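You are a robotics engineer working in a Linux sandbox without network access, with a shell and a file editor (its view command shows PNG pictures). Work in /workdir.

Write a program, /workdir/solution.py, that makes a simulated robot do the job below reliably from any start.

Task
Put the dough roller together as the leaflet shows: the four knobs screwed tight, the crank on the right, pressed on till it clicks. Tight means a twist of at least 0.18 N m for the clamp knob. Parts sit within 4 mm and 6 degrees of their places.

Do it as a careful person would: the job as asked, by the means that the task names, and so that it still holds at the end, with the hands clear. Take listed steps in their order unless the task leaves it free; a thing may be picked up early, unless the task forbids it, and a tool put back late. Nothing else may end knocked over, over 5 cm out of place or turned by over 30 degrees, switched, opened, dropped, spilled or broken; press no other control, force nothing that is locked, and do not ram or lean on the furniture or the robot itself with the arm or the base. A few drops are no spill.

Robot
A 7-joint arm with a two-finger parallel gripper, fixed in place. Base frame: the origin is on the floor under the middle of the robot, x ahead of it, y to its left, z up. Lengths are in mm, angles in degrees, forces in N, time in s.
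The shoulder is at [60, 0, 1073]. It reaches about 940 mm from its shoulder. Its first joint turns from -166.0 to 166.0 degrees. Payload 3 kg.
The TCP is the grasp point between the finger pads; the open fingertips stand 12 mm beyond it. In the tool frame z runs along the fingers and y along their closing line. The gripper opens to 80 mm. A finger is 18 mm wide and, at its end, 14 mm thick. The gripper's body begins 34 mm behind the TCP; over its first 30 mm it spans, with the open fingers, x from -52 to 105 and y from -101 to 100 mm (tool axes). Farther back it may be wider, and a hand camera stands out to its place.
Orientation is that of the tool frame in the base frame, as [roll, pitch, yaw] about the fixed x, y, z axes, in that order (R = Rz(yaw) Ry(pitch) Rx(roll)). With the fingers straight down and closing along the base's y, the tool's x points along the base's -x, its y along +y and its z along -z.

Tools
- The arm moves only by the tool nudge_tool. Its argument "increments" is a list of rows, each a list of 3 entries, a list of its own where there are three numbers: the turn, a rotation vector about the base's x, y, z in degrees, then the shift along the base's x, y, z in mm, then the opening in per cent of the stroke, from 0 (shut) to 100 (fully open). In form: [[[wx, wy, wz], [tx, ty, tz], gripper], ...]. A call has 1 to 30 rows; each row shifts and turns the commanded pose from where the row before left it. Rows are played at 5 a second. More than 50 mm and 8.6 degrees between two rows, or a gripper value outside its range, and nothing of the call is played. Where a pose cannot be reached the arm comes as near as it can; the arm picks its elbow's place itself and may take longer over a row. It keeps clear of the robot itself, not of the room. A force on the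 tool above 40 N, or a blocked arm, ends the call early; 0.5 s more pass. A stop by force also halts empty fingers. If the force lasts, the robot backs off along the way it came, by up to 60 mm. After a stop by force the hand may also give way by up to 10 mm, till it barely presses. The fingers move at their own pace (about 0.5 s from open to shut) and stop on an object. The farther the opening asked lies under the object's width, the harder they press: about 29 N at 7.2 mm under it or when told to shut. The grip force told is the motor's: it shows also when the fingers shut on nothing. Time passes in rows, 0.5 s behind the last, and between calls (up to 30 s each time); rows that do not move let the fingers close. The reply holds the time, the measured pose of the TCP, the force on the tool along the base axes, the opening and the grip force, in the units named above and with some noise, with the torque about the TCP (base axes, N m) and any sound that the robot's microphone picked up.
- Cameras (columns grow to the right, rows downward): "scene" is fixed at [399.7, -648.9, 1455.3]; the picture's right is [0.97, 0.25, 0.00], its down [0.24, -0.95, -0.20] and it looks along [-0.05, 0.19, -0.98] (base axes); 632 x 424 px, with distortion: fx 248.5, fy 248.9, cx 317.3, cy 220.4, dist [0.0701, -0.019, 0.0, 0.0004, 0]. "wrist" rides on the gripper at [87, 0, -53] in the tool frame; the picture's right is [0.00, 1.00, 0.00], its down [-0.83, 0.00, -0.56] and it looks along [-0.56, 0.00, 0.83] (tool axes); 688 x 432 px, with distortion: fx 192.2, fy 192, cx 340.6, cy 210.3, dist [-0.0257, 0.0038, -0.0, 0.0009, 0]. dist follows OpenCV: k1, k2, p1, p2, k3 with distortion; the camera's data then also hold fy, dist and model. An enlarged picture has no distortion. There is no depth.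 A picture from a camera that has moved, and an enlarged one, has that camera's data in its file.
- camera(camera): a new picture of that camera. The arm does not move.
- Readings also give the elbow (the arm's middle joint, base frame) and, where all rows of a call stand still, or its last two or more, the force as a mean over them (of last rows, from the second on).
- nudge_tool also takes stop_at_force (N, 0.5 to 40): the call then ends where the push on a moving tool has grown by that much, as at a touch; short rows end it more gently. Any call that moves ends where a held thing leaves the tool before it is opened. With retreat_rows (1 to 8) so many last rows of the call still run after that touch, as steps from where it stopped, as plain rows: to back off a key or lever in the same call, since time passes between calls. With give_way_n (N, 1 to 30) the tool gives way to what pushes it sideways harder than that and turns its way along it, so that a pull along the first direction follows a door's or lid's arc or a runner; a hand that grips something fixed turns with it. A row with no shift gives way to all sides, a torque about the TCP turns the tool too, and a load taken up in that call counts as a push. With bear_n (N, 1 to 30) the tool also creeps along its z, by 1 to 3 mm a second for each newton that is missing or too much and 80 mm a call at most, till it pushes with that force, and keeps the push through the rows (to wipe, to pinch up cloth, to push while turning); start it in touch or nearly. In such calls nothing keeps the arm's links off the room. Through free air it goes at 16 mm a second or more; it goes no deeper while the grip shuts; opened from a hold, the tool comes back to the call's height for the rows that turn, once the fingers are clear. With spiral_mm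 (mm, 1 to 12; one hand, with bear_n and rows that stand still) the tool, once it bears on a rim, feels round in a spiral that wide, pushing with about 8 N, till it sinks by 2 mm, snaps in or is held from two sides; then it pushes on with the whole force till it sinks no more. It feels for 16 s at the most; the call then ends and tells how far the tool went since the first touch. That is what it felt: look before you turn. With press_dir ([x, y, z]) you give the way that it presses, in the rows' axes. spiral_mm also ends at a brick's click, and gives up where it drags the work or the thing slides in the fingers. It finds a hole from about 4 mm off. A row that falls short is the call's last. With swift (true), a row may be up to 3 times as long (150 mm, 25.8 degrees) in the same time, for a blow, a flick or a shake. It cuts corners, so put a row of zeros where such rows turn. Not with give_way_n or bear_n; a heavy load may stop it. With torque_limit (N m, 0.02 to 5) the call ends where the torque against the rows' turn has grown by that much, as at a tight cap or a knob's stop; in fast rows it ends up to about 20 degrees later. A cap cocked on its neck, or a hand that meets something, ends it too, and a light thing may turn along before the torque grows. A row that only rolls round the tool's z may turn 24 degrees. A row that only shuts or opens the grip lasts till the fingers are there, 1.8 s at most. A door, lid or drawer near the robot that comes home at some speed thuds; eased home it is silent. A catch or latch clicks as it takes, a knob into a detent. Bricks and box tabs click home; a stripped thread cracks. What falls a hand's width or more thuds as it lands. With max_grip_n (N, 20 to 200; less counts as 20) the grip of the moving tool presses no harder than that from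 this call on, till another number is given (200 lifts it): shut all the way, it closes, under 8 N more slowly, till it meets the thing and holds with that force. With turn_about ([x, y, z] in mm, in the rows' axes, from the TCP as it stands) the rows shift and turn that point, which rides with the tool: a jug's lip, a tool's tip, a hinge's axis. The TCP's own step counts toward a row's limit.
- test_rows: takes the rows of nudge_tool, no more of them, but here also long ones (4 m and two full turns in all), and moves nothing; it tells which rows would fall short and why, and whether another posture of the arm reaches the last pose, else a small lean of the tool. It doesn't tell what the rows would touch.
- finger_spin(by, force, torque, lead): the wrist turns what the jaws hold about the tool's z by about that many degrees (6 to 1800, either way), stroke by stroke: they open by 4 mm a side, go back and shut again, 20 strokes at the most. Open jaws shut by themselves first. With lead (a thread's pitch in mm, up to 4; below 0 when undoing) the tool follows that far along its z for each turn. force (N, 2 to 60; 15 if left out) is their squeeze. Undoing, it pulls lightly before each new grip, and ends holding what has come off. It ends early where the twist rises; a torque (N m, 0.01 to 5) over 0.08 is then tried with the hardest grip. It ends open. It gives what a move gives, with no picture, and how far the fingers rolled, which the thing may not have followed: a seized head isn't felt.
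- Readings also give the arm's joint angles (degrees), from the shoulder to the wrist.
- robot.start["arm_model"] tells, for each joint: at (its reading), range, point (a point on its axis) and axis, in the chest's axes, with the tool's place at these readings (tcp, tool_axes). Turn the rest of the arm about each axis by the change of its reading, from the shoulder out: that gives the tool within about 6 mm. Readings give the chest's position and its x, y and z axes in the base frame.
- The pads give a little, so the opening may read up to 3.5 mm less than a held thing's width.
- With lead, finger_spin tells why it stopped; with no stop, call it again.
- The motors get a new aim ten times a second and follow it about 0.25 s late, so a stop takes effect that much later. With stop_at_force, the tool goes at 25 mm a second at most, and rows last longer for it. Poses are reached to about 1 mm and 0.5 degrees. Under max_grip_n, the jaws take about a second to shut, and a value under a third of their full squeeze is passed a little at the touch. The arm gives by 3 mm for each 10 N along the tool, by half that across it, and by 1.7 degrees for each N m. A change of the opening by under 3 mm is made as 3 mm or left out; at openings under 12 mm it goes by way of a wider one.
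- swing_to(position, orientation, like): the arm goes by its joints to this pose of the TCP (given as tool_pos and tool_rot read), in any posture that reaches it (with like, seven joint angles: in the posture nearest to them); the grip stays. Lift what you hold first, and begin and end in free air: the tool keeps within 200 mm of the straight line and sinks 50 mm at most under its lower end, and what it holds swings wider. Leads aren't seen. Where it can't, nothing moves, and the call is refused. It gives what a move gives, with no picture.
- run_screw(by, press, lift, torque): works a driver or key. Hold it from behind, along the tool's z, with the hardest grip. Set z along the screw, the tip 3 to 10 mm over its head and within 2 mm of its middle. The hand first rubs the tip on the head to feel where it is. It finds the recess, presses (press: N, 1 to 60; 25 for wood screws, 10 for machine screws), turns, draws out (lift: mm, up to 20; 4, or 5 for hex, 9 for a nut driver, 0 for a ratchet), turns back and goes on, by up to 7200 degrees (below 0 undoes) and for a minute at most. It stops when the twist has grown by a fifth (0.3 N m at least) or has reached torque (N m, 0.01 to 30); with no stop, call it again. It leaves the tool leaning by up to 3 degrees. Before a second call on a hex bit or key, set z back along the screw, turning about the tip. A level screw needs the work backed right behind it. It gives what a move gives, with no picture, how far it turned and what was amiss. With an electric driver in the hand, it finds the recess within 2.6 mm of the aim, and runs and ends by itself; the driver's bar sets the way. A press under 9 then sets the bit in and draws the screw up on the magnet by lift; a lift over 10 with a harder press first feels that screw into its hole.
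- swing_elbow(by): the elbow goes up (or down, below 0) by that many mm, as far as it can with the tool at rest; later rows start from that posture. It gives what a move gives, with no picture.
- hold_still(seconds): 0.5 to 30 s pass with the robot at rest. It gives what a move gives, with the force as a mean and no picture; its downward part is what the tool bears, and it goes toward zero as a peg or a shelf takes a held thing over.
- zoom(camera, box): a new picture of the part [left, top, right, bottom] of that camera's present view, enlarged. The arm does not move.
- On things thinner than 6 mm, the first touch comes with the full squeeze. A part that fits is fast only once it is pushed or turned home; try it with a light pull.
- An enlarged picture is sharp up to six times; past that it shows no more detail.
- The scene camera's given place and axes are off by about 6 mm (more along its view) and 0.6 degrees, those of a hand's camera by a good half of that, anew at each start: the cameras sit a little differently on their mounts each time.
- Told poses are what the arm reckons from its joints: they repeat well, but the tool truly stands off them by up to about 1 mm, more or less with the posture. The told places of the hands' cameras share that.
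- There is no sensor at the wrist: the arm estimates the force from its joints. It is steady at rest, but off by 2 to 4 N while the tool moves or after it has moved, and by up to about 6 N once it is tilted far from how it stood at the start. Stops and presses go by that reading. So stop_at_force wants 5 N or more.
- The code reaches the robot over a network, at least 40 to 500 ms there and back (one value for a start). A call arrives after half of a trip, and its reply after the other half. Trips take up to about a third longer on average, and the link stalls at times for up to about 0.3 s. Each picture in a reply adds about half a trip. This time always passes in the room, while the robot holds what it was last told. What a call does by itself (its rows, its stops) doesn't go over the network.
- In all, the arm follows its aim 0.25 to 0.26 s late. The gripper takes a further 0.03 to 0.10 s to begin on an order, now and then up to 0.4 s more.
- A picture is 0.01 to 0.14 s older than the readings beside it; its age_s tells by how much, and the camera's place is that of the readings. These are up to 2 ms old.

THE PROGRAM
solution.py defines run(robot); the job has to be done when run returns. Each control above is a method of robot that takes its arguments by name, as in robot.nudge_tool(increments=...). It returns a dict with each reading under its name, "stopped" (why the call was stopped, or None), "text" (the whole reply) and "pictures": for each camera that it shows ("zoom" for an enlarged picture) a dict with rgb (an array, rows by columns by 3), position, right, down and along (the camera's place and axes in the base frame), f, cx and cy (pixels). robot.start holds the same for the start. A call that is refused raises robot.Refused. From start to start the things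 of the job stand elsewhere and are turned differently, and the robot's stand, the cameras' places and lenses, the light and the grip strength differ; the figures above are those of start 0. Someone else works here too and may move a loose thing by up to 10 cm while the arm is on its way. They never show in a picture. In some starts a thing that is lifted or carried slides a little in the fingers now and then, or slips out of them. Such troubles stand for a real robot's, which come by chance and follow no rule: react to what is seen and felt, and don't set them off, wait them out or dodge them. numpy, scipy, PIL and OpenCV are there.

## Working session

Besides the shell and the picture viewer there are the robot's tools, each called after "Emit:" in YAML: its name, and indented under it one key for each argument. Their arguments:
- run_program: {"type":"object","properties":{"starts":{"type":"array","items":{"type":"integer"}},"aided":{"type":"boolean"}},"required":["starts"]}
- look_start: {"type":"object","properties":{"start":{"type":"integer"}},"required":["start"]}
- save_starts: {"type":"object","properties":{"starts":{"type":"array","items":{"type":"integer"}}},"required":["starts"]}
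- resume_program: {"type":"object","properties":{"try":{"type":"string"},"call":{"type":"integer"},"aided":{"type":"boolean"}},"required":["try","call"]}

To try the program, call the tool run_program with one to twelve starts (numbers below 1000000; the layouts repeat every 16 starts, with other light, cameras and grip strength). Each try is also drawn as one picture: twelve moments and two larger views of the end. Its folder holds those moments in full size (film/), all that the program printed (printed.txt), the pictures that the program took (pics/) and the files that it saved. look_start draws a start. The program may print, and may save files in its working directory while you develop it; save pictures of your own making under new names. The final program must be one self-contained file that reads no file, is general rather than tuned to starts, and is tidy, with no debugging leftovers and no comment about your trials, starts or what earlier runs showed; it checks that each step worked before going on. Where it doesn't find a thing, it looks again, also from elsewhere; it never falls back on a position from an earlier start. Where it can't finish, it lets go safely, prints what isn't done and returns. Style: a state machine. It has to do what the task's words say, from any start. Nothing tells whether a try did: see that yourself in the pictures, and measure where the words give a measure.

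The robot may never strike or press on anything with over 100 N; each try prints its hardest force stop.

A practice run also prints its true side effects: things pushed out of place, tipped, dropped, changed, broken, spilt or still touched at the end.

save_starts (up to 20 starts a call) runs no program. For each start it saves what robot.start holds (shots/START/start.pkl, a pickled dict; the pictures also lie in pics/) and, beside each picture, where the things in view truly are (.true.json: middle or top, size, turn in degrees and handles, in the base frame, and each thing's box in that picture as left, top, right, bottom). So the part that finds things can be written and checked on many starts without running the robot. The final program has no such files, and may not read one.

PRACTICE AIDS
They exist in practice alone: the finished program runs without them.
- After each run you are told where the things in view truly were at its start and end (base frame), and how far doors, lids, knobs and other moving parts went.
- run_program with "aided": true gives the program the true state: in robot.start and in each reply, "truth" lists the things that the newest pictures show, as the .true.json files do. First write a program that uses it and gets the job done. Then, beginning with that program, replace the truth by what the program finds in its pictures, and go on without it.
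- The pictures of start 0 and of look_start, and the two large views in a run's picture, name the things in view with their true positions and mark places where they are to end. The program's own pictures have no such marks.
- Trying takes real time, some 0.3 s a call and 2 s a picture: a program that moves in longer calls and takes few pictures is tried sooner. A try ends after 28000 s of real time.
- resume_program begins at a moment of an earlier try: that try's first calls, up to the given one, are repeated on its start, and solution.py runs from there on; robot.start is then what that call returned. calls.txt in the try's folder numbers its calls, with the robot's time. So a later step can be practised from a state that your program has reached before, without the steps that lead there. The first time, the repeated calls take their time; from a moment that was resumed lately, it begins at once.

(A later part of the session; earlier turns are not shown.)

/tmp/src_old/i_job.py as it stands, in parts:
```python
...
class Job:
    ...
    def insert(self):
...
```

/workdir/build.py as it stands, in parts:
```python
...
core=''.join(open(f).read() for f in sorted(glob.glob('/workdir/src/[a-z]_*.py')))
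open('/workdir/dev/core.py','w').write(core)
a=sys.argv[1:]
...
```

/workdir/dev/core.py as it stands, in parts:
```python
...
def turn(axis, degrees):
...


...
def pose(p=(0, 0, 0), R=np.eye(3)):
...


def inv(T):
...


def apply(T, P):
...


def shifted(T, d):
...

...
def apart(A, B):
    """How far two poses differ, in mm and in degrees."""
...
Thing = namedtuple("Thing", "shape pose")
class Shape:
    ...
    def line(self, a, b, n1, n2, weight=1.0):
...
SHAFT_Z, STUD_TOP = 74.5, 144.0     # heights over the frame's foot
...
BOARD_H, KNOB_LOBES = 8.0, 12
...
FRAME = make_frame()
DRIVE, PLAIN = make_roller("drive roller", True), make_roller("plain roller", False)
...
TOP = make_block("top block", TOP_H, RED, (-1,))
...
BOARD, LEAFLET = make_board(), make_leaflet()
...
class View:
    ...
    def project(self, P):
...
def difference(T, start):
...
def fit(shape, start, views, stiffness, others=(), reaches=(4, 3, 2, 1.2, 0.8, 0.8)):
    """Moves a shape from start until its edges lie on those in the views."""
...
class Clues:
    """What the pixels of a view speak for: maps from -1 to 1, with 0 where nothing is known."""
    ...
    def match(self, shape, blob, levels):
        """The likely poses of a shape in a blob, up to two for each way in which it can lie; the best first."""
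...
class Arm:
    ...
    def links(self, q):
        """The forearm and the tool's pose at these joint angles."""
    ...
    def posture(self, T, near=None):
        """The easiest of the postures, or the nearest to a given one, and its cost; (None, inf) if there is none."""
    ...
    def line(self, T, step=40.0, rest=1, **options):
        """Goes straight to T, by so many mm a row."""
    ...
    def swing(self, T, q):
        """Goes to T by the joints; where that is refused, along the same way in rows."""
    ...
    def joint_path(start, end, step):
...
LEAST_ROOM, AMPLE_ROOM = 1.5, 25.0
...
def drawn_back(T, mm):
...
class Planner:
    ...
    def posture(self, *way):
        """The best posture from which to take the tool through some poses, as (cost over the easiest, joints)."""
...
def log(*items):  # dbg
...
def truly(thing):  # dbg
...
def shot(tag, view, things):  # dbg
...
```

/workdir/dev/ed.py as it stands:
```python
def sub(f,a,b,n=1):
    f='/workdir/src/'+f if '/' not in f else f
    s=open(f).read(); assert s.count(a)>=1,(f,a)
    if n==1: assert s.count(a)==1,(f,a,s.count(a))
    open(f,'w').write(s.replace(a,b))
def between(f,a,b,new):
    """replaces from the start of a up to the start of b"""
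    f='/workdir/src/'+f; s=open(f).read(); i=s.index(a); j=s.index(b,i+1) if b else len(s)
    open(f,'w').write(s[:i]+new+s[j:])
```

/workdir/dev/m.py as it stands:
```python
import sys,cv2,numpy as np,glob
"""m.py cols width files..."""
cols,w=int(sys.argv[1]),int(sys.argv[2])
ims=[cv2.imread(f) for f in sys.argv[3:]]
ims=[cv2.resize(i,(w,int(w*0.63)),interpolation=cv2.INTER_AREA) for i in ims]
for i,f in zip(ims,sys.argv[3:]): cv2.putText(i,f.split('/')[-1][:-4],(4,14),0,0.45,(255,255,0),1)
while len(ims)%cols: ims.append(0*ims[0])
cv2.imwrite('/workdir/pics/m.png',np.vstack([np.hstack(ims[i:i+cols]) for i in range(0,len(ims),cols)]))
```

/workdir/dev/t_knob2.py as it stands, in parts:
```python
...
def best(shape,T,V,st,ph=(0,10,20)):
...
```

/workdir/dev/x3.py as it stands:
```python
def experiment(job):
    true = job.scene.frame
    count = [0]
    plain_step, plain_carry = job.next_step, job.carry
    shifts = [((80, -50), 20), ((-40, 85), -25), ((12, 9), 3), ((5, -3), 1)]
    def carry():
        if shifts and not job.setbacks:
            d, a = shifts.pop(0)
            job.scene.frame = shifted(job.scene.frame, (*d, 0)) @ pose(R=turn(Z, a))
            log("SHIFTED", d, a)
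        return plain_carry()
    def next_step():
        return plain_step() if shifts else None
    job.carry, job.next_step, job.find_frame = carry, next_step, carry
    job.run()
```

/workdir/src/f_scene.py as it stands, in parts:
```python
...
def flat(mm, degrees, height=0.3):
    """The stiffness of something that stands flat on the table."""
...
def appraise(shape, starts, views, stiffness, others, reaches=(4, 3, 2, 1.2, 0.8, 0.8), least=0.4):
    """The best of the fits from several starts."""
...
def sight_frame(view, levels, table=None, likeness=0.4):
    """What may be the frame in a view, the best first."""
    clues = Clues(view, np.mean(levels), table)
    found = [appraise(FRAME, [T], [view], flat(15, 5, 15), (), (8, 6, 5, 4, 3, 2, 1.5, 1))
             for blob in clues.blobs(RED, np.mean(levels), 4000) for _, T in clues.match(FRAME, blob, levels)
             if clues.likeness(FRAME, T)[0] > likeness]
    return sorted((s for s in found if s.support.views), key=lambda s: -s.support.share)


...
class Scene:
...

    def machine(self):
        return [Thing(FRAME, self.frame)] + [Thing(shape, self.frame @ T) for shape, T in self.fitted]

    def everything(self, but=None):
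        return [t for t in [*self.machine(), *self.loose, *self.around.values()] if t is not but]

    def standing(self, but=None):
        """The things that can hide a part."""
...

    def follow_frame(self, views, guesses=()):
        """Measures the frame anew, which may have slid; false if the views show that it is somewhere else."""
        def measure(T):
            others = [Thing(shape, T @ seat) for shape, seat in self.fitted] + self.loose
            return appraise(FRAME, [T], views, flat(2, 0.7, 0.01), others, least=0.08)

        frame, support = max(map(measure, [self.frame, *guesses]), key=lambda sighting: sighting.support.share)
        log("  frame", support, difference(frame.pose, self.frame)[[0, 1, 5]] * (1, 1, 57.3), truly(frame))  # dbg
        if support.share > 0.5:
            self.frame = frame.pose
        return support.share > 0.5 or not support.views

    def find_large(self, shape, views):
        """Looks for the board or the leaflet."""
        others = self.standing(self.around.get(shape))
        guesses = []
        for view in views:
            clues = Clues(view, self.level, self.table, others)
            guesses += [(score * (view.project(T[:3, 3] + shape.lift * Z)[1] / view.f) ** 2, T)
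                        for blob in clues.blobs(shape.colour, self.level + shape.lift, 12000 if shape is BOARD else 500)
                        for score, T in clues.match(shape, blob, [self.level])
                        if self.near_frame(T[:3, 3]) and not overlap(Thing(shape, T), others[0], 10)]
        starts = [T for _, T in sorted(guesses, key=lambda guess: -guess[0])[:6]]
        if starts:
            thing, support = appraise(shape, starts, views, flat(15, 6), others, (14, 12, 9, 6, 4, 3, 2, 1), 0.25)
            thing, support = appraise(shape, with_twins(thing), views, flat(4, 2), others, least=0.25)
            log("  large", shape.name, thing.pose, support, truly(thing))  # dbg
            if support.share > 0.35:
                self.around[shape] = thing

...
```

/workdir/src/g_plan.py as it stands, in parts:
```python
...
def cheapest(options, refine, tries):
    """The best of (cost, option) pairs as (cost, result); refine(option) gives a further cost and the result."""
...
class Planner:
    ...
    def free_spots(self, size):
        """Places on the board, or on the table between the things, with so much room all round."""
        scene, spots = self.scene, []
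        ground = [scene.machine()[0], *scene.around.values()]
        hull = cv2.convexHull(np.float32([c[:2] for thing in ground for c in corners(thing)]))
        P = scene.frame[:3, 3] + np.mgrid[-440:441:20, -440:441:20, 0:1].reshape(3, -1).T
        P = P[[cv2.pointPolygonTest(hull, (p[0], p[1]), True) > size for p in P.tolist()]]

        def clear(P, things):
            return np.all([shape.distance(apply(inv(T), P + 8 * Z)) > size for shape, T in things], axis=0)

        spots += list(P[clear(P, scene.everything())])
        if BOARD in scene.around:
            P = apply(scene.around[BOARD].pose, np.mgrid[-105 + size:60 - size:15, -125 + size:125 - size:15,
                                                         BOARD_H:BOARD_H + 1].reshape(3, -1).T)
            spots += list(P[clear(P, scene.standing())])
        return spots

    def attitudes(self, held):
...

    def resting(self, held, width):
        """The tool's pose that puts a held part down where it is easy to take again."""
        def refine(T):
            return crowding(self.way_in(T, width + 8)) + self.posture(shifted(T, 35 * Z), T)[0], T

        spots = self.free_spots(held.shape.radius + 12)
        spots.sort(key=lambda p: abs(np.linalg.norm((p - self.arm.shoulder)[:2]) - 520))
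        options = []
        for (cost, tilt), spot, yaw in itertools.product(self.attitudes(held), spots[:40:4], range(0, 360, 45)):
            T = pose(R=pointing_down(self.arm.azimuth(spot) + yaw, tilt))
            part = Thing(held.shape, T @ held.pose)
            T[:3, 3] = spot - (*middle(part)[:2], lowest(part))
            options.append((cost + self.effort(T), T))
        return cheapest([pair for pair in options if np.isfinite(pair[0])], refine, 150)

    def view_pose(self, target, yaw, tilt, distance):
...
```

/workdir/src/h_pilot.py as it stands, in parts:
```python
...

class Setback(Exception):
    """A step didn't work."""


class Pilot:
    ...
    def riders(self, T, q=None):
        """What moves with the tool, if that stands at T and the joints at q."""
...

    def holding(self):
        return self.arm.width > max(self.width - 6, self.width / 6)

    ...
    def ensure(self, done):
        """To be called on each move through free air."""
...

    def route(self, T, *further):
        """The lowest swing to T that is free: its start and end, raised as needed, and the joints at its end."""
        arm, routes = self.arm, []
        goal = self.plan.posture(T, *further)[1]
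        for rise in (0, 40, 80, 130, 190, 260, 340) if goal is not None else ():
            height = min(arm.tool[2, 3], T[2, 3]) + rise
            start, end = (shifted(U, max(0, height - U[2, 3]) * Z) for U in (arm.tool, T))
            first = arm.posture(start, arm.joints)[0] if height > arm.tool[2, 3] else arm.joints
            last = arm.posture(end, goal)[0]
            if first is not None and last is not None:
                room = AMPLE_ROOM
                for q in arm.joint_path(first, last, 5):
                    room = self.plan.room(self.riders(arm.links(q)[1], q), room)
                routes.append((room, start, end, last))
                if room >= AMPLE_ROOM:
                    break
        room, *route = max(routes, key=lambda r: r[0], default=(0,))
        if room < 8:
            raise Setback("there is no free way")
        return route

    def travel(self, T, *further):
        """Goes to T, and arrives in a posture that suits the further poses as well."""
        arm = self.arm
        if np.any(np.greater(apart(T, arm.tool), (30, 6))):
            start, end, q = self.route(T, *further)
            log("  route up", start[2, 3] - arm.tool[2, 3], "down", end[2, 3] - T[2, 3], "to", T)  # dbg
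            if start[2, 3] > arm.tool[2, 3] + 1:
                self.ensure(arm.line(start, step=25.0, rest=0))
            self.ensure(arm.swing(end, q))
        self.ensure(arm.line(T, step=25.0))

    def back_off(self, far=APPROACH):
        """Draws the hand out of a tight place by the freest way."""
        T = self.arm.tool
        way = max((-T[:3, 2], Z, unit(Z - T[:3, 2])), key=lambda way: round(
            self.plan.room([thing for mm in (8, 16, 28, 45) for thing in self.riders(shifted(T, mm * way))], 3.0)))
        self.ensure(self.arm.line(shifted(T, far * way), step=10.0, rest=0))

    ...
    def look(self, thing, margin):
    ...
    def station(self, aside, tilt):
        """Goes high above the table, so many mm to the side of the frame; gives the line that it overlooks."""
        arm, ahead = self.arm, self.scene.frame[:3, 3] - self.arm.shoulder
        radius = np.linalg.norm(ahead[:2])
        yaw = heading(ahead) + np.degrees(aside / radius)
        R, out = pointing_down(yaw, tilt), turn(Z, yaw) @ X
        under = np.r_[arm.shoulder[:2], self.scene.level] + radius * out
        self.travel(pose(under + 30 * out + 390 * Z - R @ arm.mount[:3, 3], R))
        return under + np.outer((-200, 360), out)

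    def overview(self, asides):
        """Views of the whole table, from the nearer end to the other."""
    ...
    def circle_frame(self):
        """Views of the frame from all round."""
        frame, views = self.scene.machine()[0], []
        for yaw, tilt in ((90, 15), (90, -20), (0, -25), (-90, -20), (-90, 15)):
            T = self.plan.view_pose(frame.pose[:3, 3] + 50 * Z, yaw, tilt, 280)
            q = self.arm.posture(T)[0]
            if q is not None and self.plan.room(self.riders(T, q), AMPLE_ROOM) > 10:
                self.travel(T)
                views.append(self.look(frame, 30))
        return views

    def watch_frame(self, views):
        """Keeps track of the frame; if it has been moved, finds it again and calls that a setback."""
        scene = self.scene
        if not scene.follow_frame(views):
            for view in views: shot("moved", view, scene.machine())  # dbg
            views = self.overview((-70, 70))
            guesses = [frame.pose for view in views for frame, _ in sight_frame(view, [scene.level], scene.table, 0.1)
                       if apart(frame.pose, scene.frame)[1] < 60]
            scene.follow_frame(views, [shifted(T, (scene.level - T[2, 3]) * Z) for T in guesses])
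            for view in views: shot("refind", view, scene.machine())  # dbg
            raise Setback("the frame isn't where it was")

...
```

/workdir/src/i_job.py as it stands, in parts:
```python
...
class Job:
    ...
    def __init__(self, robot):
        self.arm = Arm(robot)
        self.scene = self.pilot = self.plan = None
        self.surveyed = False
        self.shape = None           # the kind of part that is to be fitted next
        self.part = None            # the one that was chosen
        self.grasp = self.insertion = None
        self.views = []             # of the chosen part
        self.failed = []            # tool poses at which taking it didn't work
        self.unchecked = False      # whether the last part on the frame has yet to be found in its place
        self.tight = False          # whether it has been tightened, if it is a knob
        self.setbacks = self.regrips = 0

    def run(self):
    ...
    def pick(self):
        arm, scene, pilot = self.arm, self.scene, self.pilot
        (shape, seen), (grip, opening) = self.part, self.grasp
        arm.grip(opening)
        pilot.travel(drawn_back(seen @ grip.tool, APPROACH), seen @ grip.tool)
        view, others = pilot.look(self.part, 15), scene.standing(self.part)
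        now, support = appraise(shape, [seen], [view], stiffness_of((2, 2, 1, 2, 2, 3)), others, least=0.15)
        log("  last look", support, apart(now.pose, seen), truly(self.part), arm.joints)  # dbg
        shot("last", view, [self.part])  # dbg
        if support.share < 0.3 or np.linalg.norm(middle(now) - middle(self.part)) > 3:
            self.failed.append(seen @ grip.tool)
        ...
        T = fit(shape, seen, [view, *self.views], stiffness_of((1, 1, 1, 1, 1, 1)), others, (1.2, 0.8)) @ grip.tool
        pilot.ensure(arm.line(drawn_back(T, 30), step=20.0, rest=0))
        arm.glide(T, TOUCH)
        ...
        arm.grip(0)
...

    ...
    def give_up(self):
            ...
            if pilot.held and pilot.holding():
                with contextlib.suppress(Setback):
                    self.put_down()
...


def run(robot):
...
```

```bash
cd /workdir && cat > /tmp/e.py <<'EOF'
import sys; sys.path.insert(0,'/workdir/dev')
from ed import *
between('f_scene.py','    def machine(self)','    def everything','''    def machine(self, frame=None):
        frame = self.frame if frame is None else frame
        return [Thing(FRAME, frame)] + [Thing(shape, frame @ T) for shape, T in self.fitted]

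''')
between('f_scene.py','    def follow_frame(self','    def find_large','''    def follow_frame(self, views, guesses=()):
        """Measures the frame anew, which may have slid; false if the views show that it is somewhere else."""
        frame, support = max((appraise(FRAME, [T], views, flat(2, 0.7, 0.01), self.machine(T)[1:] + self.loose,
                                       least=0.08) for T in [self.frame, *guesses]), key=lambda s: s.support.share)
        log("  frame", support, difference(frame.pose, self.frame)[[0, 1, 5]] * (1, 1, 57.3), truly(frame))  # dbg
        if support.share > 0.5:
            self.frame = frame.pose
        return support.share > 0.5 or not support.views

    def seek_frame(self, view):
        """Where a view suggests the frame, not far from where it was."""
        centre, depth = view.project(self.frame[:3, 3] + FRAME.lift * Z)
        near = np.linalg.norm(np.indices(view.rgb.shape[1::-1]).T - centre, axis=2) < 130 * view.f / depth
        found = Clues(view, self.level, self.table).match(FRAME, np.argwhere(near)[:, ::-1], [self.level])
        return [fit(FRAME, T, [view], flat(15, 5, 0.01), self.machine(T)[1:], (10, 8, 6, 5, 4, 3))
                for _, T in found if apart(T, self.frame)[1] < 60]

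''')
between('h_pilot.py','            guesses = [frame.pose for view','            for view in views: shot("refind"','''            scene.follow_frame(views, [T for view in views for T in scene.seek_frame(view)])
''')
between('h_pilot.py','    def route(self','    def back_off','''    def route(self, T, *further):
        """A free swing to T, over the tops of all things if possible: its start and end, and the joints there."""
        arm, routes = self.arm, []
        goal = self.plan.posture(T, *further)[1]
        hang = max(U[2, 3] - min(map(lowest, self.riders(U))) for U in (arm.tool, T))
        for rise in (0, 40, 90, 150, 230, -40, -80, -160) if goal is not None else ():
            height = self.scene.level + CRUISE + hang + rise
            start, end = (shifted(U, max(0, height - U[2, 3]) * Z) for U in (arm.tool, T))
            first = arm.posture(start, arm.joints)[0] if height > arm.tool[2, 3] else arm.joints
            last = arm.posture(end, goal)[0]
            if first is not None and last is not None:
                room = AMPLE_ROOM
                for q in arm.joint_path(first, last, 5):
                    room = self.plan.room(self.riders(arm.links(q)[1], q), room)
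                routes.append((room, start, end, last))
                if room >= AMPLE_ROOM:
                    break
        room, *route = max(routes, key=lambda r: r[0], default=(0,))
        if room < 8:
            raise Setback("there is no free way")
        return route

    def travel(self, T, *further):
        """Goes to T, the last stretch gently, and arrives in a posture that suits the further poses as well."""
        arm = self.arm
        if np.any(np.greater(apart(T, arm.tool), (30, 6))):
            start, end, q = self.route(T, *further)
            log("  route up", start[2, 3] - arm.tool[2, 3], "down", end[2, 3] - T[2, 3], "to", T)  # dbg
            if start[2, 3] > arm.tool[2, 3] + 1:
                self.ensure(arm.line(start, step=25.0, rest=0))
            self.ensure(arm.swing(end, q))
        self.ensure(arm.line(T, step=10.0, stop_at_force=15))

''')
sub('h_pilot.py','''class Setback(Exception):''','''CRUISE = STUD_TOP + 25.0        # how high over the table the hand and its load pass


class Setback(Exception):''')
sub('i_job.py','''pilot.ensure(arm.line(drawn_back(T, 30), step=20.0, rest=0))''','''pilot.ensure(arm.line(drawn_back(T, 30), step=10.0, rest=0, stop_at_force=15))''')
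EOF
python3 /tmp/e.py; python3 build.py --resume 032_start26 131 dev/x3.py; grep -n "sight_frame(" src/*.py
```

```text
src/f_scene.py:28:def sight_frame(view, levels, table=None, likeness=0.4):
src/f_scene.py:48:        for thing, support in sight_frame(view, frame[2, 3] + np.array([-12, 0, 12]), table)[:1]:
src/i_job.py:62:        spots = [s.thing.pose[:3, 3] for s in sight_frame(View(arm.whole_picture("scene")), levels)[:2]]
src/i_job.py:71:                for frame, support in sight_frame(view, levels)[:1]:
```

```bash
cd /workdir && sed -i 's/def sight_frame(view, levels, table=None, likeness=0.4):/def sight_frame(view, levels, table=None):/; s/if clues.likeness(FRAME, T)\[0\] > likeness\]/if clues.likeness(FRAME, T)[0] > 0.4]/' src/f_scene.py && python3 build.py --resume 032_start26 131 dev/x3.py
```

```text
(no output)
```

Emit:
resume_program:
  try: "032_start26"
  call: 131
  aided: true

```text
start 26: the program ran to its end; ended at 500 s after 202 calls; force stops 0; side effects: wj idler is still touched; picture: runs/036_start26/film.png
truly, at the start (base frame, mm): roller frame middle [347.0, 467.0, 812.0], turned -50.0 degrees; drive roller middle [177.0, 647.0, 768.0], turned -54.0 degrees; plain roller middle [123.0, 706.0, 768.0], turned -54.0 degrees; tall bearing block middle [567.0, 317.0, 769.0], turned -22.0 degrees; top bearing block middle [445.0, 262.0, 758.0], turned -45.0 degrees; tall bearing block middle [609.0, 390.0, 761.0], turned 56.0 degrees; top bearing block middle [464.0, 228.0, 758.0], turned 142.0 degrees; clamp knob middle [481.0, 170.0, 758.0], turned -49.0 degrees; clamp knob middle [534.0, 124.0, 758.0], turned -45.0 degrees; clamp knob middle [588.0, 245.0, 758.0], turned 126.0 degrees; clamp knob middle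 [661.0, 181.0, 750.0], turned -45.0 degrees; crank middle [638.0, 235.0, 784.0], turned 45.0 degrees; roller cradle middle [154.0, 680.0, 747.0], turned -54.0 degrees
truly, at the end (base frame, mm): roller frame middle [347.0, 467.0, 812.0], turned -50.0 degrees; drive roller middle [352.0, 460.0, 815.0], turned -140.0 degrees; plain roller middle [422.0, 610.0, 1060.0], turned 47.0 degrees; tall bearing block middle [403.0, 399.0, 836.0], turned -50.0 degrees; top bearing block middle [445.0, 262.0, 758.0], turned -45.0 degrees; tall bearing block middle [291.0, 535.0, 836.0], turned -50.0 degrees; clamp knob middle [588.0, 245.0, 758.0], turned 126.0 degrees; clamp knob middle [661.0, 181.0, 750.0], turned -45.0 degrees; crank middle [638.0, 235.0, 784.0], turned 45.0 degrees; leaflet middle [600.0, 746.0, 873.0], turned -35.0 degrees; roller cradle middle [154.0, 680.0, 747.0], turned -54.0 degrees
truly, parts that move: kitchen light switch slides from 0 (shut) to 4 (open) mm: -0 at the start, -0 to -0 on the way, -0 at the end
^^^^^^^^^^^^^^^^^^^^
  File "solution.py", line 1466, in resting
    spots = self.free_spots(held.shape.radius + 12)
  File "solution.py", line 1442, in free_spots
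    P = apply(scene.around[BOARD].pose, np.mgrid[-105 + size:60 - size:15, -125 + size:125 - size:15,
                                        ~~~~~~~~^^^^^^^^^^^^^^^^^^^^^^^^^^^^^^^^^^^^^^^^^^^^^^^^^^^^^
                                                 BOARD_H:BOARD_H + 1].reshape(3, -1).T)
                                                 ^^^^^^^^^^^^^^^^^^^^
    nn = _nx.indices(size, typ)
    res = empty((N,) + dimensions, dtype=dtype)
ValueError: negative dimensions are not allowed

Setback: negative dimensions are not allowed
Setback: the frame isn't where it was
Setback: the frame isn't where it was
Setback: the frame isn't where it was
Traceback (most recent call last):
  File "solution.py", line 1698, in run
    state = state()
  File "solution.py", line 2125, in give_up
    self.put_down()
    ~~~~~~~~~~~~~^^
  File "solution.py", line 1889, in put_down
    T = self.plan.resting(pilot.held, pilot.width)[1]
        ~~~~~~~~~~~~~~~~~^^^^^^^^^^^^^^^^^^^^^^^^^
  File "solution.py", line 1466, in resting
    spots = self.free_spots(held.shape.radius + 12)
  File "solution.py", line 1442, in free_spots
    P = apply(scene.around[BOARD].pose, np.mgrid[-105 + size:60 - size:15, -125 + size:125 - size:15,
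                                        ~~~~~~~~^^^^^^^^^^^^^^^^^^^^^^^^^^^^^^^^^^^^^^^^^^^^^^^^^^^^^
ValueError: negative dimensions are not allowed

Not done: 1 x plain roller, 2 x top block, 4 x knob, 1 x crank still to be fitted.
cpu 22 wall 300
```

```bash
cd /workdir; grep "SHIFTED\|  frame\|SETBACK\|refind\|STATE" runs/036_start26/log.txt | head -50 | cut -c1-150
```

```text
STATE carry 226.40 cpu 0 wall 4
SHIFTED (80 -50) 20
  frame s0.09/m-397/n1 (0.52 -0.26 0.05) err(80.3 -51.2 0.2)
  frame s0.89/m968/n2 (-79.85 50.22 -19.97) err(-0.1 -0.7 0.2)
    shot 3 refind
    shot 4 refind
SETBACK the frame isn't where it was
STATE recover 240.20 cpu 2 wall 30
STATE carry 244.10 cpu 2 wall 34
  frame s0.92/m517/n1 (0.28 -0.47 -0.06) err(0.2 -1.2 0.2)
STATE align 248.20 cpu 2 wall 43
STATE slide_on 252.80 cpu 2 wall 50
STATE release 260.00 cpu 3 wall 60
STATE check 264.40 cpu 3 wall 64
  frame s0.91/m433/n2 (-0.08 0.20 0.01) err(0.1 -1.0 0.2)
STATE next_step 271.80 cpu 4 wall 71
STATE choose 271.80 cpu 4 wall 71
STATE pick 281.70 cpu 5 wall 79
STATE lift 301.50 cpu 5 wall 91
STATE carry 304.70 cpu 5 wall 94
SHIFTED (-40 85) -25
  frame s0.17/m-75/n1 (-0.31 -0.21 -0.02) err(-40.2 83.8 0.2)
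  frame s0.47/m33/n2 (21.93 -63.40 25.12) err(-17.9 20.6 0.2)
    shot 14 refind
    shot 15 refind
SETBACK the frame isn't where it was
STATE recover 319.60 cpu 6 wall 110
STATE carry 323.50 cpu 6 wall 113
  frame s0.19/m-69/n1 (-0.36 0.35 -0.07) err(-40.2 84.4 0.2)
  frame s0.44/m-18/n2 (16.56 -56.76 25.06) err(-23.3 27.3 0.2)
    shot 18 refind
    shot 19 refind
SETBACK the frame isn't where it was
STATE recover 336.30 cpu 8 wall 127
STATE carry 340.20 cpu 8 wall 130
  frame s0.18/m-71/n1 (-0.27 -0.21 -0.00) err(-40.1 83.8 0.2)
  frame s0.47/m24/n2 (22.97 -64.25 24.99) err(-16.9 19.8 0.2)
    shot 22 refind
    shot 23 refind
SETBACK the frame isn't where it was
STATE recover 351.50 cpu 9 wall 144
STATE carry 355.30 cpu 9 wall 147
  frame s0.18/m-70/n1 (-0.33 -0.74 -0.06) err(-40.2 83.3 0.2)
  frame s0.16/m-323/n2 (91.98 -18.48 -29.17) err(52.1 65.6 0.2)
    shot 26 refind
    shot 27 refind
SETBACK the frame isn't where it was
STATE recover 366.70 cpu 11 wall 161
STATE carry 370.70 cpu 11 wall 163
  frame s0.18/m-72/n1 (-0.39 -0.33 -0.04) err(-40.3 83.7 0.2)
```

```bash
cd /workdir && python3 dev/m.py 2 560 runs/036_start26/s014_refind.jpg runs/036_start26/s015_refind.jpg
```

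```text
(no output)
```

View /workdir/pics/m.png

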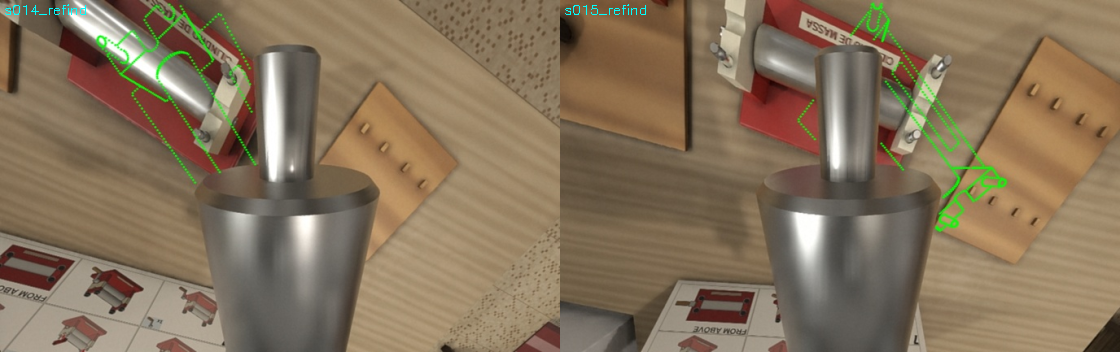

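```bash
cd /workdir && cat > /tmp/e.py <<'EOF'
import sys; sys.path.insert(0,'/workdir/dev')
from ed import *
between('f_scene.py','    def seek_frame(self','    def find_large','''    def seek_frame(self, views):
        """Where the views suggest the frame, not far from where it was."""
        starts = []
        for view in views:
            centre, depth = view.project(self.frame[:3, 3] + FRAME.lift * Z)
            near = np.linalg.norm(np.indices(view.rgb.shape[1::-1]).T - centre, axis=2) < 130 * view.f / depth
            found = Clues(view, self.level, self.table).match(FRAME, np.argwhere(near)[:, ::-1], [self.level])
            starts += [T @ pose(x * X) for _, T in found if apart(T, self.frame)[1] < 60 for x in range(-36, 37, 12)]
        return [fit(FRAME, T, views, flat(15, 5, 0.01), self.machine(T)[1:], (10, 8, 6, 5, 4, 3)) for T in starts]

''')
between('h_pilot.py','            views = self.overview((-70, 70))','            for view in views: shot("refind"','''            views = []
            for aside in (-150, 150):
                self.station(aside, 10)
                views.append(self.look(scene.machine()[0], 100))
            scene.follow_frame(views, scene.seek_frame(views))
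''')
between('g_plan.py','        if BOARD in scene.around:\n            P = apply','        return spots\n','''        if BOARD in scene.around:
            P = np.mgrid[-105:61:15, -120:121:15, BOARD_H:BOARD_H + 1].reshape(3, -1).T
            P = apply(scene.around[BOARD].pose, P[((P > (size - 105, size - 125, 0)) & (P < (60 - size, 125 - size, 99))).all(1)])
            spots += list(P[clear(P, scene.standing())])
''')
sub('g_plan.py','''            P = np.mgrid[-105:61:15, -120:121:15, BOARD_H:BOARD_H + 1].reshape(3, -1).T
            P = apply(scene.around[BOARD].pose, P[((P > (size - 105, size - 125, 0)) & (P < (60 - size, 125 - size, 99))).all(1)])
''','''            grid = itertools.product(np.arange(size - 105, 60 - size, 15), np.arange(size - 125, 125 - size, 15))
            P = apply(scene.around[BOARD].pose, np.reshape([(x, y, BOARD_H) for x, y in grid], (-1, 3)))
''')
sub('g_plan.py','''    def resting(self, held, width):
        """The tool's pose that puts a held part down where it is easy to take again."""''','''    def resting(self, held, width, source):
        """The tool's pose that puts a held part down where it is easy to take again, or else where it came from."""''')
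sub('g_plan.py','''        return cheapest([pair for pair in options if np.isfinite(pair[0])], refine, 150)
''','''        best = cheapest([pair for pair in options if np.isfinite(pair[0])], refine, 150)
        return best if np.isfinite(best[0]) else cheapest([(0, source @ inv(held.pose))], refine, 1)
''')
sub('i_job.py','self.plan.resting(pilot.held, pilot.width)[1]','self.plan.resting(pilot.held, pilot.width, self.part.pose)[1]')
sub('i_job.py','contextlib.suppress(Setback)','contextlib.suppress(Exception)')
EOF
python3 /tmp/e.py; cat > dev/x3.py <<'EOF'
def experiment(job):
    plain_step, plain_carry = job.next_step, job.carry
    shifts = [((-80, -55), -15), ((-40, 85), -25), ((70, 60), 25), ((12, 9), 3), ((5, -3), 1)]
    downs = [DRIVE, PLAIN, TOP]
    def carry():
        if job.shape in downs:
            downs.remove(job.shape); log("FORCED PUT DOWN")
            return job.put_down
        if shifts and not job.setbacks:
            d, a = shifts.pop(0)
            job.scene.frame = shifted(job.scene.frame, (*d, 0)) @ pose(R=turn(Z, a))
            log("SHIFTED", d, a)
        return plain_carry()
    def next_step():
        return plain_step() if shifts else None
    job.carry, job.next_step, job.find_frame = carry, next_step, carry
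    job.run()
EOF
python3 build.py --resume 032_start26 131 dev/x3.py
```

```text
(no output)
```

Emit:
resume_program:
  try: "032_start26"
  call: 131
  aided: true

```text
start 26: the program ran to its end; ended at 606 s after 234 calls; force stops 0; side effects: wj frame is still touched; picture: runs/037_start26/film.png
truly, at the start (base frame, mm): roller frame middle [347.0, 467.0, 812.0], turned -50.0 degrees; drive roller middle [177.0, 647.0, 768.0], turned -54.0 degrees; plain roller middle [123.0, 706.0, 768.0], turned -54.0 degrees; tall bearing block middle [567.0, 317.0, 769.0], turned -22.0 degrees; top bearing block middle [445.0, 262.0, 758.0], turned -45.0 degrees; tall bearing block middle [609.0, 390.0, 761.0], turned 56.0 degrees; top bearing block middle [464.0, 228.0, 758.0], turned 142.0 degrees; clamp knob middle [481.0, 170.0, 758.0], turned -49.0 degrees; clamp knob middle [534.0, 124.0, 758.0], turned -45.0 degrees; clamp knob middle [588.0, 245.0, 758.0], turned 126.0 degrees; clamp knob middle [661.0, 181.0, 750.0], turned -45.0 degrees; crank middle [638.0, 235.0, 784.0], turned 45.0 degrees; roller cradle middle [154.0, 680.0, 747.0], turned -54.0 degrees
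truly, at the end (base frame, mm): roller frame middle [347.0, 467.0, 812.0], turned -50.0 degrees; drive roller middle [353.0, 461.0, 815.0], turned -140.0 degrees; plain roller middle [347.0, 468.0, 857.0], turned -140.0 degrees; tall bearing block middle [404.0, 400.0, 836.0], turned -52.0 degrees; top bearing block middle [363.0, 294.0, 750.0], turned -107.0 degrees; tall bearing block middle [291.0, 535.0, 836.0], turned 130.0 degrees; top bearing block middle [464.0, 228.0, 758.0], turned 142.0 degrees; clamp knob middle [481.0, 170.0, 758.0], turned -49.0 degrees; clamp knob middle [534.0, 124.0, 758.0], turned -45.0 degrees; clamp knob middle [588.0, 245.0, 758.0], turned 126.0 degrees; clamp knob middle [661.0, 181.0, 750.0], turned -45.0 degrees; crank middle [638.0, 235.0, 784.0], turned 45.0 degrees; parts board middle [544.0, 248.0, 751.0], turned -45.0 degrees; roller cradle middle [155.0, 680.0, 747.0], turned -54.0 degrees
truly, parts that move: kitchen light switch slides from 0 (shut) to 4 (open) mm: -0 at the start, -0 to -0 on the way, -0 at the end
Setback: the frame isn't where it was
Setback: the frame isn't where it was
Setback: there is no free way
Setback: there is no free way
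Setback: there is no free way
Setback: there is no free way
Setback: there is no free way
Setback: a move was stopped: stopped in row 8: the force on the tool changed by as much as was asked; the commanded pose now lies on the row's line, as far along as the tool got
Setback: there is no free way
Setback: there is no free way
Setback: there is no free way
Setback: there is no free way
Setback: a move was stopped: stopped in row 9: the force on the tool changed by as much as was asked; the commanded pose now lies on the row's line, as far along as the tool got
Setback: there is no free way
Setback: there is no free way
Setback: there is no free way
Not done: 2 x top block, 4 x knob, 1 x crank still to be fitted.
cpu 21 wall 490
```

```bash
cd /workdir && grep -v "    call\|    shot\|strayed" runs/037_start26/log.txt | grep -A75 "FORCED" | sed -n '1,125p' | cut -c1-150
```

```text
FORCED PUT DOWN
STATE put_down 310.50 cpu 5 wall 111
  route up 87.01 down 126.43 to [124.1 705.2 805.3 | -180.0 -0.1 -144.0]
  in hand s0.79/m179/n1 s0.79/m180/n1 moved (0.41 -0.21 -0.03 0.02 0.39 -0.01) w 39.50 err(0.3 -1.0 -0.4)
STATE next_step 328.10 cpu 5 wall 128
STATE choose 328.10 cpu 5 wall 128
  route up 89.18 down 32.95 to [210.0 698.8 890.9 | 180.0 -25.0 174.8]
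  route up 32.64 down 6.57 to [111.1 707.8 917.4 | 180.0 15.0 174.8]
  seen plain roller [124.8 705.4 768.2 | 0.1 -0.6 36.1] s0.69/m389/n2 0.77 err(0.8 -0.6 0.2)
  grasp 0.07 [0.0 0.0 2.0 | 180.0 0.0 0.0] 40 60
STATE pick 338.00 cpu 6 wall 137
  route up 6.06 down 88.06 to [124.3 704.8 835.2 | -179.9 -0.6 36.1]
  last look s0.77/m234/n1 (0.62 0.95) err(0.8 -0.6 0.2) (82.20 44.60 3.20 88.00 -3.50 47.30 -129.20)
  gripped (-0.57 -0.12 -0.15) 39.50 of 40
STATE lift 359.10 cpu 6 wall 151
STATE carry 362.30 cpu 6 wall 154
SHIFTED (-40 85) -25
  in hand s0.84/m203/n1 s0.84/m203/n1 moved (0.35 -0.11 0.83 0.01 -0.46 0.13) w 39.50 err(1.5 0.1 -0.4)
  insertion 0.00 [0.0 0.0 116.5 | 0.0 0.0 0.0] 0 [306.9 551.5 859.7 | 180.0 -0.5 -75.4]
  route up 87.04 down 0.00 to [306.9 551.5 947.1 | 180.0 -0.5 -75.4]
  frame s0.20/m-62/n1 (0.47 0.20 -0.00) err(-39.2 83.8 0.2)
  route up 0.00 down 0.00 to [499.9 556.4 1062.8 | -180.0 -10.0 -128.4]
  route up 0.00 down 0.00 to [181.3 698.8 1062.8 | -180.0 -10.0 -99.9]
  frame s0.85/m642/n2 (39.67 -84.11 25.11) err(-0.1 -0.5 0.2)
SETBACK the frame isn't where it was
STATE recover 376.20 cpu 8 wall 173
STATE carry 380.60 cpu 8 wall 177
  in hand s0.88/m225/n1 s0.88/m226/n1 moved (0.02 -0.04 -0.15 0.01 -0.03 -0.03) w 39.50 err(0.4 -0.6 0.3)
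  insertion 0.00 [0.0 0.0 116.5 | 0.0 0.0 0.0] 0 [346.2 467.2 859.5 | 180.0 -0.5 -50.4]
  route up 0.00 down 0.00 to [346.2 467.2 947.0 | 180.0 -0.5 -50.4]
  frame s0.84/m100/n1 (0.16 -0.55 -0.03) err(0.1 -1.0 0.2)
STATE align 385.40 cpu 8 wall 183
  route up 0.00 down 41.46 to [346.4 466.6 890.5 | 180.0 -0.5 -50.4]
  in hand s0.82/m195/n1 s0.82/m195/n1 moved (0.01 -0.02 0.13 0.00 0.16 0.01) w 39.50 err(0.7 -1.4 -0.5)
STATE lay_in 391.10 cpu 9 wall 190
  down -0.26 (-0.70 -1.00 0.80) None
STATE release 396.50 cpu 9 wall 194
STATE check 401.10 cpu 9 wall 199
  route up 0.00 down 0.00 to [263.9 445.3 979.7 | 180.0 -25.0 13.4]
  route up 0.00 down 0.00 to [360.5 468.3 1006.1 | 180.0 15.0 13.4]
  frame s0.88/m620/n2 (0.33 -0.08 -0.07) err(0.4 -1.1 0.2)
  examined plain roller s0.82/m578/n2 (-0.59 -0.51 0.26) 0.17 err(0.7 -1.0 -0.0)
STATE next_step 407.60 cpu 9 wall 204
STATE choose 407.60 cpu 9 wall 204
  route up 0.00 down 14.58 to [451.8 249.7 908.7 | 180.0 15.0 -55.8]
  route up 14.48 down 14.50 to [456.9 267.8 908.7 | 180.0 15.0 34.2]
  seen top block [463.3 226.9 759.3 | 0.4 -1.3 141.9] s0.87/m271/n2 1.00 err(-0.7 -1.1 1.3)
  seen top block [444.9 260.8 759.0 | 0.7 -2.3 135.1] s0.85/m254/n2 0.97 err(-0.1 -1.2 1.0)
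  seen knob [480.4 168.4 758.2 | 0.2 0.3 10.3] s0.87/m59/n1 0.97 err(-0.6 -1.6 0.2)
  grasp 1.89 [0.0 0.0 6.0 | 180.0 0.0 180.0] 76 80.00
STATE pick 418.30 cpu 11 wall 214
  route up 14.33 down 93.32 to [447.5 259.3 829.9 | 179.3 2.3 -44.9]
  last look s0.94/m172/n1 (0.90 1.56) err(-0.1 -1.2 1.0) (-18.30 21.70 47.10 141.70 -30.30 28.00 -80.80)
  gripped (0.22 0.21 -0.49) 75.90 of 76
STATE lift 437.50 cpu 11 wall 226
STATE carry 440.80 cpu 11 wall 232
FORCED PUT DOWN
STATE put_down 440.80 cpu 11 wall 232
  route up 86.66 down 126.66 to [529.1 306.8 799.4 | 180.0 0.0 168.2]
  in hand s0.93/m138/n1 s0.94/m138/n1 moved (-0.28 -0.05 0.25 -0.02 2.44 0.03) w 75.90 err(0.4 -0.8 0.4)
STATE next_step 461.90 cpu 12 wall 264
STATE choose 461.90 cpu 12 wall 264
  route up 93.12 down 15.27 to [516.6 310.7 907.9 | 180.0 15.0 168.2]
  route up 16.38 down 42.47 to [613.7 290.4 881.4 | 180.0 -25.0 168.2]
  seen top block [528.8 307.4 758.2 | 0.0 -0.3 -11.9] s0.96/m344/n2 0.96 err(-0.2 -0.6 0.2)
  seen knob [588.0 243.8 758.2 | -0.2 0.0 5.1] s0.83/m53/n1 0.95 err(0.0 -1.2 0.2)
  grasp 1.80 [0.0 0.0 9.0 | 180.0 0.0 -90.0] 16 36
STATE pick 472.60 cpu 15 wall 275
  route up 42.93 down 91.80 to [528.5 307.4 832.2 | -179.7 0.0 -101.9]
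  last look s0.99/m162/n1 (0.40 0.39) err(-0.2 -0.6 0.2) (26.40 24.40 6.50 125.20 -5.70 30.40 -40.90)
  gripped (-0.37 -0.60 0.35) 15.70 of 16
STATE lift 493.20 cpu 15 wall 288
STATE carry 496.50 cpu 15 wall 292
SHIFTED (70 60) 25
  in hand s0.96/m125/n1 s0.96/m125/n1 moved (-0.16 -0.09 0.52 -0.02 -0.31 0.08) w 15.70 err(-0.3 -0.8 0.1)
  insertion 1.20 [88.0 0.0 126.5 | 0.0 0.0 0.0] 18 [496.9 488.2 875.9 | -180.0 -0.3 -115.5]
  route up 86.18 down 0.00 to [496.9 488.2 943.3 | -180.0 -0.3 -115.5]
  frame s0.08/m-337/n1 (-0.08 -0.76 0.24) err(70.4 58.1 0.2)
SETBACK there is no free way
STATE recover 503.00 cpu 16 wall 303
STATE carry 506.00 cpu 16 wall 307
  in hand s0.94/m120/n1 s0.94/m120/n1 moved (-0.04 -0.00 0.04 -0.02 0.01 -0.00) w 15.70 err(0.6 -0.6 -0.1)
  insertion 1.20 [88.0 0.0 126.5 | 0.0 0.0 0.0] 18 [496.8 488.1 875.9 | -180.0 -0.3 -115.5]
  frame s0.08/m-335/n1 (-0.07 -1.02 0.29) err(70.4 57.9 0.2)
SETBACK there is no free way
STATE recover 508.30 cpu 16 wall 312
STATE carry 511.60 cpu 16 wall 316
  in hand s0.95/m121/n1 s0.95/m121/n1 moved (-0.01 -0.01 -0.00 -0.03 0.03 0.00) w 15.70 err(0.9 0.1 0.2)
  insertion 1.20 [88.0 0.0 126.5 | 0.0 0.0 0.0] 18 [496.8 488.1 875.9 | -179.9 -0.3 -115.5]
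  frame s0.09/m-333/n1 (0.11 -0.89 0.28) err(70.6 58.0 0.2)
SETBACK there is no free way
STATE recover 513.80 cpu 17 wall 321
STATE carry 517.10 cpu 17 wall 325
  in hand s0.94/m119/n1 s0.94/m120/n1 moved (-0.01 0.00 0.02 -0.00 -0.01 -0.00) w 15.70 err(1.0 -0.6 -0.0)
  insertion 1.20 [88.0 0.0 126.5 | 0.0 0.0 0.0] 18 [496.8 488.1 875.9 | -179.9 -0.3 -115.5]
  frame s0.08/m-339/n1 (0.05 -0.95 0.31) err(70.5 57.9 0.2)
SETBACK there is no free way
STATE recover 519.40 cpu 17 wall 330
STATE carry 522.70 cpu 17 wall 334
  in hand s0.94/m120/n1 s0.94/m120/n1 moved (0.03 -0.00 -0.04 -0.01 0.02 -0.00) w 15.70 err(-0.1 -0.5 -0.2)
  insertion 1.20 [88.0 0.0 126.5 | 0.0 0.0 0.0] 18 [496.8 488.2 875.9 | -179.9 -0.3 -115.5]
  frame s0.09/m-335/n1 (0.11 -1.27 0.19) err(70.6 57.6 0.2)
SETBACK there is no free way
STATE recover 525.00 cpu 18 wall 340
STATE put_down 528.20 cpu 18 wall 345
  route up 0.00 down 134.00 to [377.3 345.8 794.5 | 180.0 0.0 2.5]
SETBACK a move was stopped: stopped in row 8: the force on the tool changed by as much as was asked; the commanded pose now lies on the row's line, as
STATE recover 535.60 cpu 18 wall 358
STATE carry 538.50 cpu 18 wall 364
  in hand s0.98/m129/n1 s0.98/m129/n1 moved (0.07 0.04 -0.06 -0.01 -0.13 0.00) w 15.70 err(-0.1 -0.6 -0.4)
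  insertion 1.20 [88.0 0.0 126.5 | 0.0 0.0 0.0] 18 [496.9 488.2 875.8 | -179.9 -0.4 -115.5]
  route up 44.80 down 0.00 to [496.9 488.2 943.2 | -179.9 -0.4 -115.5]
  frame s0.09/m-332/n1 (0.26 -0.68 0.23) err(70.7 58.2 0.2)
SETBACK there is no free way
STATE recover 545.20 cpu 18 wall 377
STATE carry 548.30 cpu 18 wall 381
  in hand s0.94/m119/n1 s0.94/m120/n1 moved (-0.08 -0.06 0.09 -0.00 0.11 -0.01) w 15.70 err(0.4 -0.2 -0.1)
  insertion 1.20 [88.0 0.0 126.5 | 0.0 0.0 0.0] 18 [496.8 488.2 875.9 | -179.9 -0.3 -115.5]
  frame s0.10/m-317/n1 (-0.08 -1.19 0.18) err(70.4 57.7 0.2)
SETBACK there is no free way
STATE recover 550.60 cpu 19 wall 386
STATE carry 553.60 cpu 19 wall 389
  in hand s0.94/m119/n1 s0.94/m119/n1 moved (0.00 0.02 -0.01 0.00 0.02 -0.00) w 15.70 err(0.6 -0.9 -0.4)
  insertion 1.20 [88.0 0.0 126.5 | 0.0 0.0 0.0] 18 [496.8 488.1 875.9 | -179.9 -0.3 -115.5]
  frame s0.09/m-334/n1 (0.32 -1.55 0.17) err(70.8 57.3 0.2)
```

```bash
cd /workdir && cat > /tmp/e.py <<'EOF'
import sys; sys.path.insert(0,'/workdir/dev')
from ed import *
sub('h_pilot.py','''        self.travel(pose(under + 30 * out + 390 * Z - R @ arm.mount[:3, 3], R))
''','''        places = [pose(under + mm * out + 390 * Z - R @ arm.mount[:3, 3], R) for mm in (30, -10, -50, -100, -160)]
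        self.travel(next(filter(self.is_free, places), places[-1]))
''')
sub('h_pilot.py','''            q = self.arm.posture(T)[0]
            if q is not None and self.plan.room(self.riders(T, q), AMPLE_ROOM) > 10:
''','''            if self.is_free(T):
''')
sub('h_pilot.py','''    def holding(self):''','''    def is_free(self, T):
        q = self.arm.posture(T)[0]
        return q is not None and self.plan.room(self.riders(T, q), AMPLE_ROOM) > 12

    def holding(self):''')
EOF
python3 /tmp/e.py; cat > dev/x3.py <<'EOF'
def experiment(job):
    plain_step, plain_carry = job.next_step, job.carry
    shifts = [((70, 60), 25), ((12, 9), 3), ((5, -3), 1), ((-60, -70), 10),((60, -70), -10)]
    def carry():
        if shifts and not job.setbacks:
            d, a = shifts.pop(0)
            job.scene.frame = shifted(job.scene.frame, (*d, 0)) @ pose(R=turn(Z, a))
            log("SHIFTED", d, a)
        return plain_carry()
    def next_step():
        return plain_step() if shifts else None
    job.carry, job.next_step, job.find_frame = carry, next_step, carry
    job.run()
EOF
python3 build.py --resume 032_start26 131 dev/x3.py
```

```text
(no output)
```

Emit:
resume_program:
  try: "032_start26"
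  call: 131
  aided: true

```text
start 26: the program ran to its end; ended at 999 s after 549 calls; force stops 0; side effects: none; picture: runs/038_start26/film.png
truly, at the start (base frame, mm): roller frame middle [347.0, 467.0, 812.0], turned -50.0 degrees; drive roller middle [177.0, 647.0, 768.0], turned -54.0 degrees; plain roller middle [123.0, 706.0, 768.0], turned -54.0 degrees; tall bearing block middle [567.0, 317.0, 769.0], turned -22.0 degrees; top bearing block middle [445.0, 262.0, 758.0], turned -45.0 degrees; tall bearing block middle [609.0, 390.0, 761.0], turned 56.0 degrees; top bearing block middle [464.0, 228.0, 758.0], turned 142.0 degrees; clamp knob middle [481.0, 170.0, 758.0], turned -49.0 degrees; clamp knob middle [534.0, 124.0, 758.0], turned -45.0 degrees; clamp knob middle [588.0, 245.0, 758.0], turned 126.0 degrees; clamp knob middle [661.0, 181.0, 750.0], turned -45.0 degrees; crank middle [638.0, 235.0, 784.0], turned 45.0 degrees; roller cradle middle [154.0, 680.0, 747.0], turned -54.0 degrees
truly, at the end (base frame, mm): roller frame middle [347.0, 467.0, 812.0], turned -50.0 degrees; drive roller middle [352.0, 460.0, 815.0], turned -141.0 degrees; plain roller middle [347.0, 467.0, 857.0], turned -140.0 degrees; tall bearing block middle [403.0, 399.0, 836.0], turned -50.0 degrees; top bearing block middle [403.0, 398.0, 867.0], turned -50.0 degrees; tall bearing block middle [291.0, 535.0, 836.0], turned -50.0 degrees; top bearing block middle [466.0, 244.0, 758.0], turned 121.0 degrees; clamp knob middle [481.0, 170.0, 758.0], turned -49.0 degrees; clamp knob middle [534.0, 124.0, 758.0], turned -45.0 degrees; clamp knob middle [588.0, 245.0, 758.0], turned 126.0 degrees; clamp knob middle [661.0, 181.0, 750.0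], turned -45.0 degrees; crank middle [638.0, 235.0, 784.0], turned 45.0 degrees; roller cradle middle [154.0, 680.0, 747.0], turned -54.0 degrees; leaflet middle [600.0, 746.0, 873.0], turned -35.0 degrees
truly, parts that move: kitchen light switch slides from 0 (shut) to 4 (open) mm: -0 at the start, -0 to -0 on the way, -0 at the end
Setback: the frame isn't where it was
Setback: the frame isn't where it was
Setback: the top block didn't slide on
Setback: the top block didn't slide on
Setback: the top block didn't slide on
Setback: the top block didn't slide on
Setback: the top block didn't slide on
Setback: the frame isn't where it was
Setback: the frame isn't where it was
Setback: the frame isn't where it was
Setback: the frame isn't where it was
Setback: the frame isn't where it was
Setback: the frame isn't where it was
Setback: a move was stopped: stopped in row 5: the force on the tool changed by as much as was asked; the commanded pose now lies on the row's line, as far along as the tool got
Setback: the frame isn't where it was
Setback: the frame isn't where it was
Setback: the frame isn't where it was
Setback: the frame isn't where it was
Setback: a move was stopped: stopped in row 6: the force on the tool changed by as much as was asked; the commanded pose now lies on the row's line, as far along as the tool got
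Setback: the frame isn't where it was
Setback: the frame isn't where it was
Setback: the frame isn't where it was
Not done: 1 x top block, 4 x knob, 1 x crank still to be fitted.
cpu 42 wall 1388
```

```bash
cd /workdir && grep "SHIFTED\|  frame\|SETBACK\|refind\|entered" runs/038_start26/log.txt | head -48 | cut -c1-120; ls runs/038_start26/*align* | head -8
```

```text
SHIFTED (70 60) 25
  frame s0.03/m-391/n1 (-0.76 0.51 0.02) err(69.0 59.6 0.2)
  frame s0.83/m835/n2 (-69.67 -60.19 -24.99) err(0.1 -1.1 0.2)
    shot 3 refind
    shot 4 refind
SETBACK the frame isn't where it was
  frame s0.92/m518/n1 (0.18 0.02 -0.08) err(0.3 -1.1 0.2)
  entered -3.69 (-0.50 0.60 2.50) None
  frame s0.92/m787/n2 (0.07 0.01 0.05) err(0.4 -1.1 0.2)
SHIFTED (12 9) 3
  frame s0.10/m-89/n1 (0.58 0.12 0.05) err(12.9 8.1 0.2)
  frame s0.90/m810/n2 (-12.49 -8.45 -3.01) err(-0.1 -0.5 0.2)
    shot 14 refind
    shot 15 refind
SETBACK the frame isn't where it was
  frame s0.81/m92/n1 (0.30 -0.72 0.03) err(0.2 -1.2 0.2)
  frame s0.88/m616/n2 (0.33 -0.15 -0.08) err(0.5 -1.4 0.2)
SHIFTED (5 -3) 1
  frame s0.53/m60/n1 (-1.62 -0.56 -0.08) err(3.9 -4.9 0.2)
  entered -0.20 (-1.50 -1.00 2.40) stopped in row 6: the force on the tool changed by as much as was asked; the commande
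SETBACK the top block didn't slide on
  frame s0.74/m212/n1 (0.10 -0.54 -0.74) err(4.0 -5.5 0.2)
  entered -0.38 (0.30 1.50 5.30) None
SETBACK the top block didn't slide on
  frame s0.74/m213/n1 (-0.20 -0.22 -0.17) err(3.8 -5.7 0.2)
  entered -0.38 (-1.30 -0.80 8.00) None
SETBACK the top block didn't slide on
  frame s0.75/m216/n1 (0.31 0.15 0.00) err(4.1 -5.5 0.2)
  entered -0.28 (-0.90 1.00 1.10) stopped in row 6: the force on the tool changed by as much as was asked; the commanded
SETBACK the top block didn't slide on
  frame s0.75/m219/n1 (-0.05 0.12 -0.02) err(4.0 -5.4 0.2)
  entered -0.47 (-1.00 -0.10 7.30) None
SETBACK the top block didn't slide on
  frame s0.47/m8/n1 (-0.32 1.00 -0.33) err(3.7 -4.4 0.2)
  frame s0.84/m729/n2 (-4.56 5.09 0.03) err(-0.5 -0.3 0.2)
    shot 38 refind
    shot 39 refind
SETBACK the frame isn't where it was
  frame s0.80/m185/n1 (0.83 -0.73 0.10) err(0.3 -1.1 0.2)
  entered -4.09 (-0.10 -0.40 1.30) None
  frame s0.81/m467/n2 (-0.89 0.22 -0.06) err(-0.6 -0.9 0.2)
SHIFTED (-60 -70) 10
  frame s0.03/m-365/n1 (0.65 0.76 -0.07) err(-60.0 -70.1 0.2)
  frame s0.08/m-734/n2 (-0.88 -0.59 -0.35) err(-61.5 -71.4 0.2)
    shot 49 refind
    shot 50 refind
SETBACK the frame isn't where it was
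  frame s0.03/m-369/n1 (0.56 0.06 -0.15) err(-60.1 -70.8 0.2)
runs/038_start26/s006_align.jpg
runs/038_start26/s017_align.jpg
runs/038_start26/s024_align.jpg
runs/038_start26/s026_align.jpg
runs/038_start26/s028_align.jpg
runs/038_start26/s030_align.jpg
runs/038_start26/s032_align.jpg
runs/038_start26/s041_align.jpg
```

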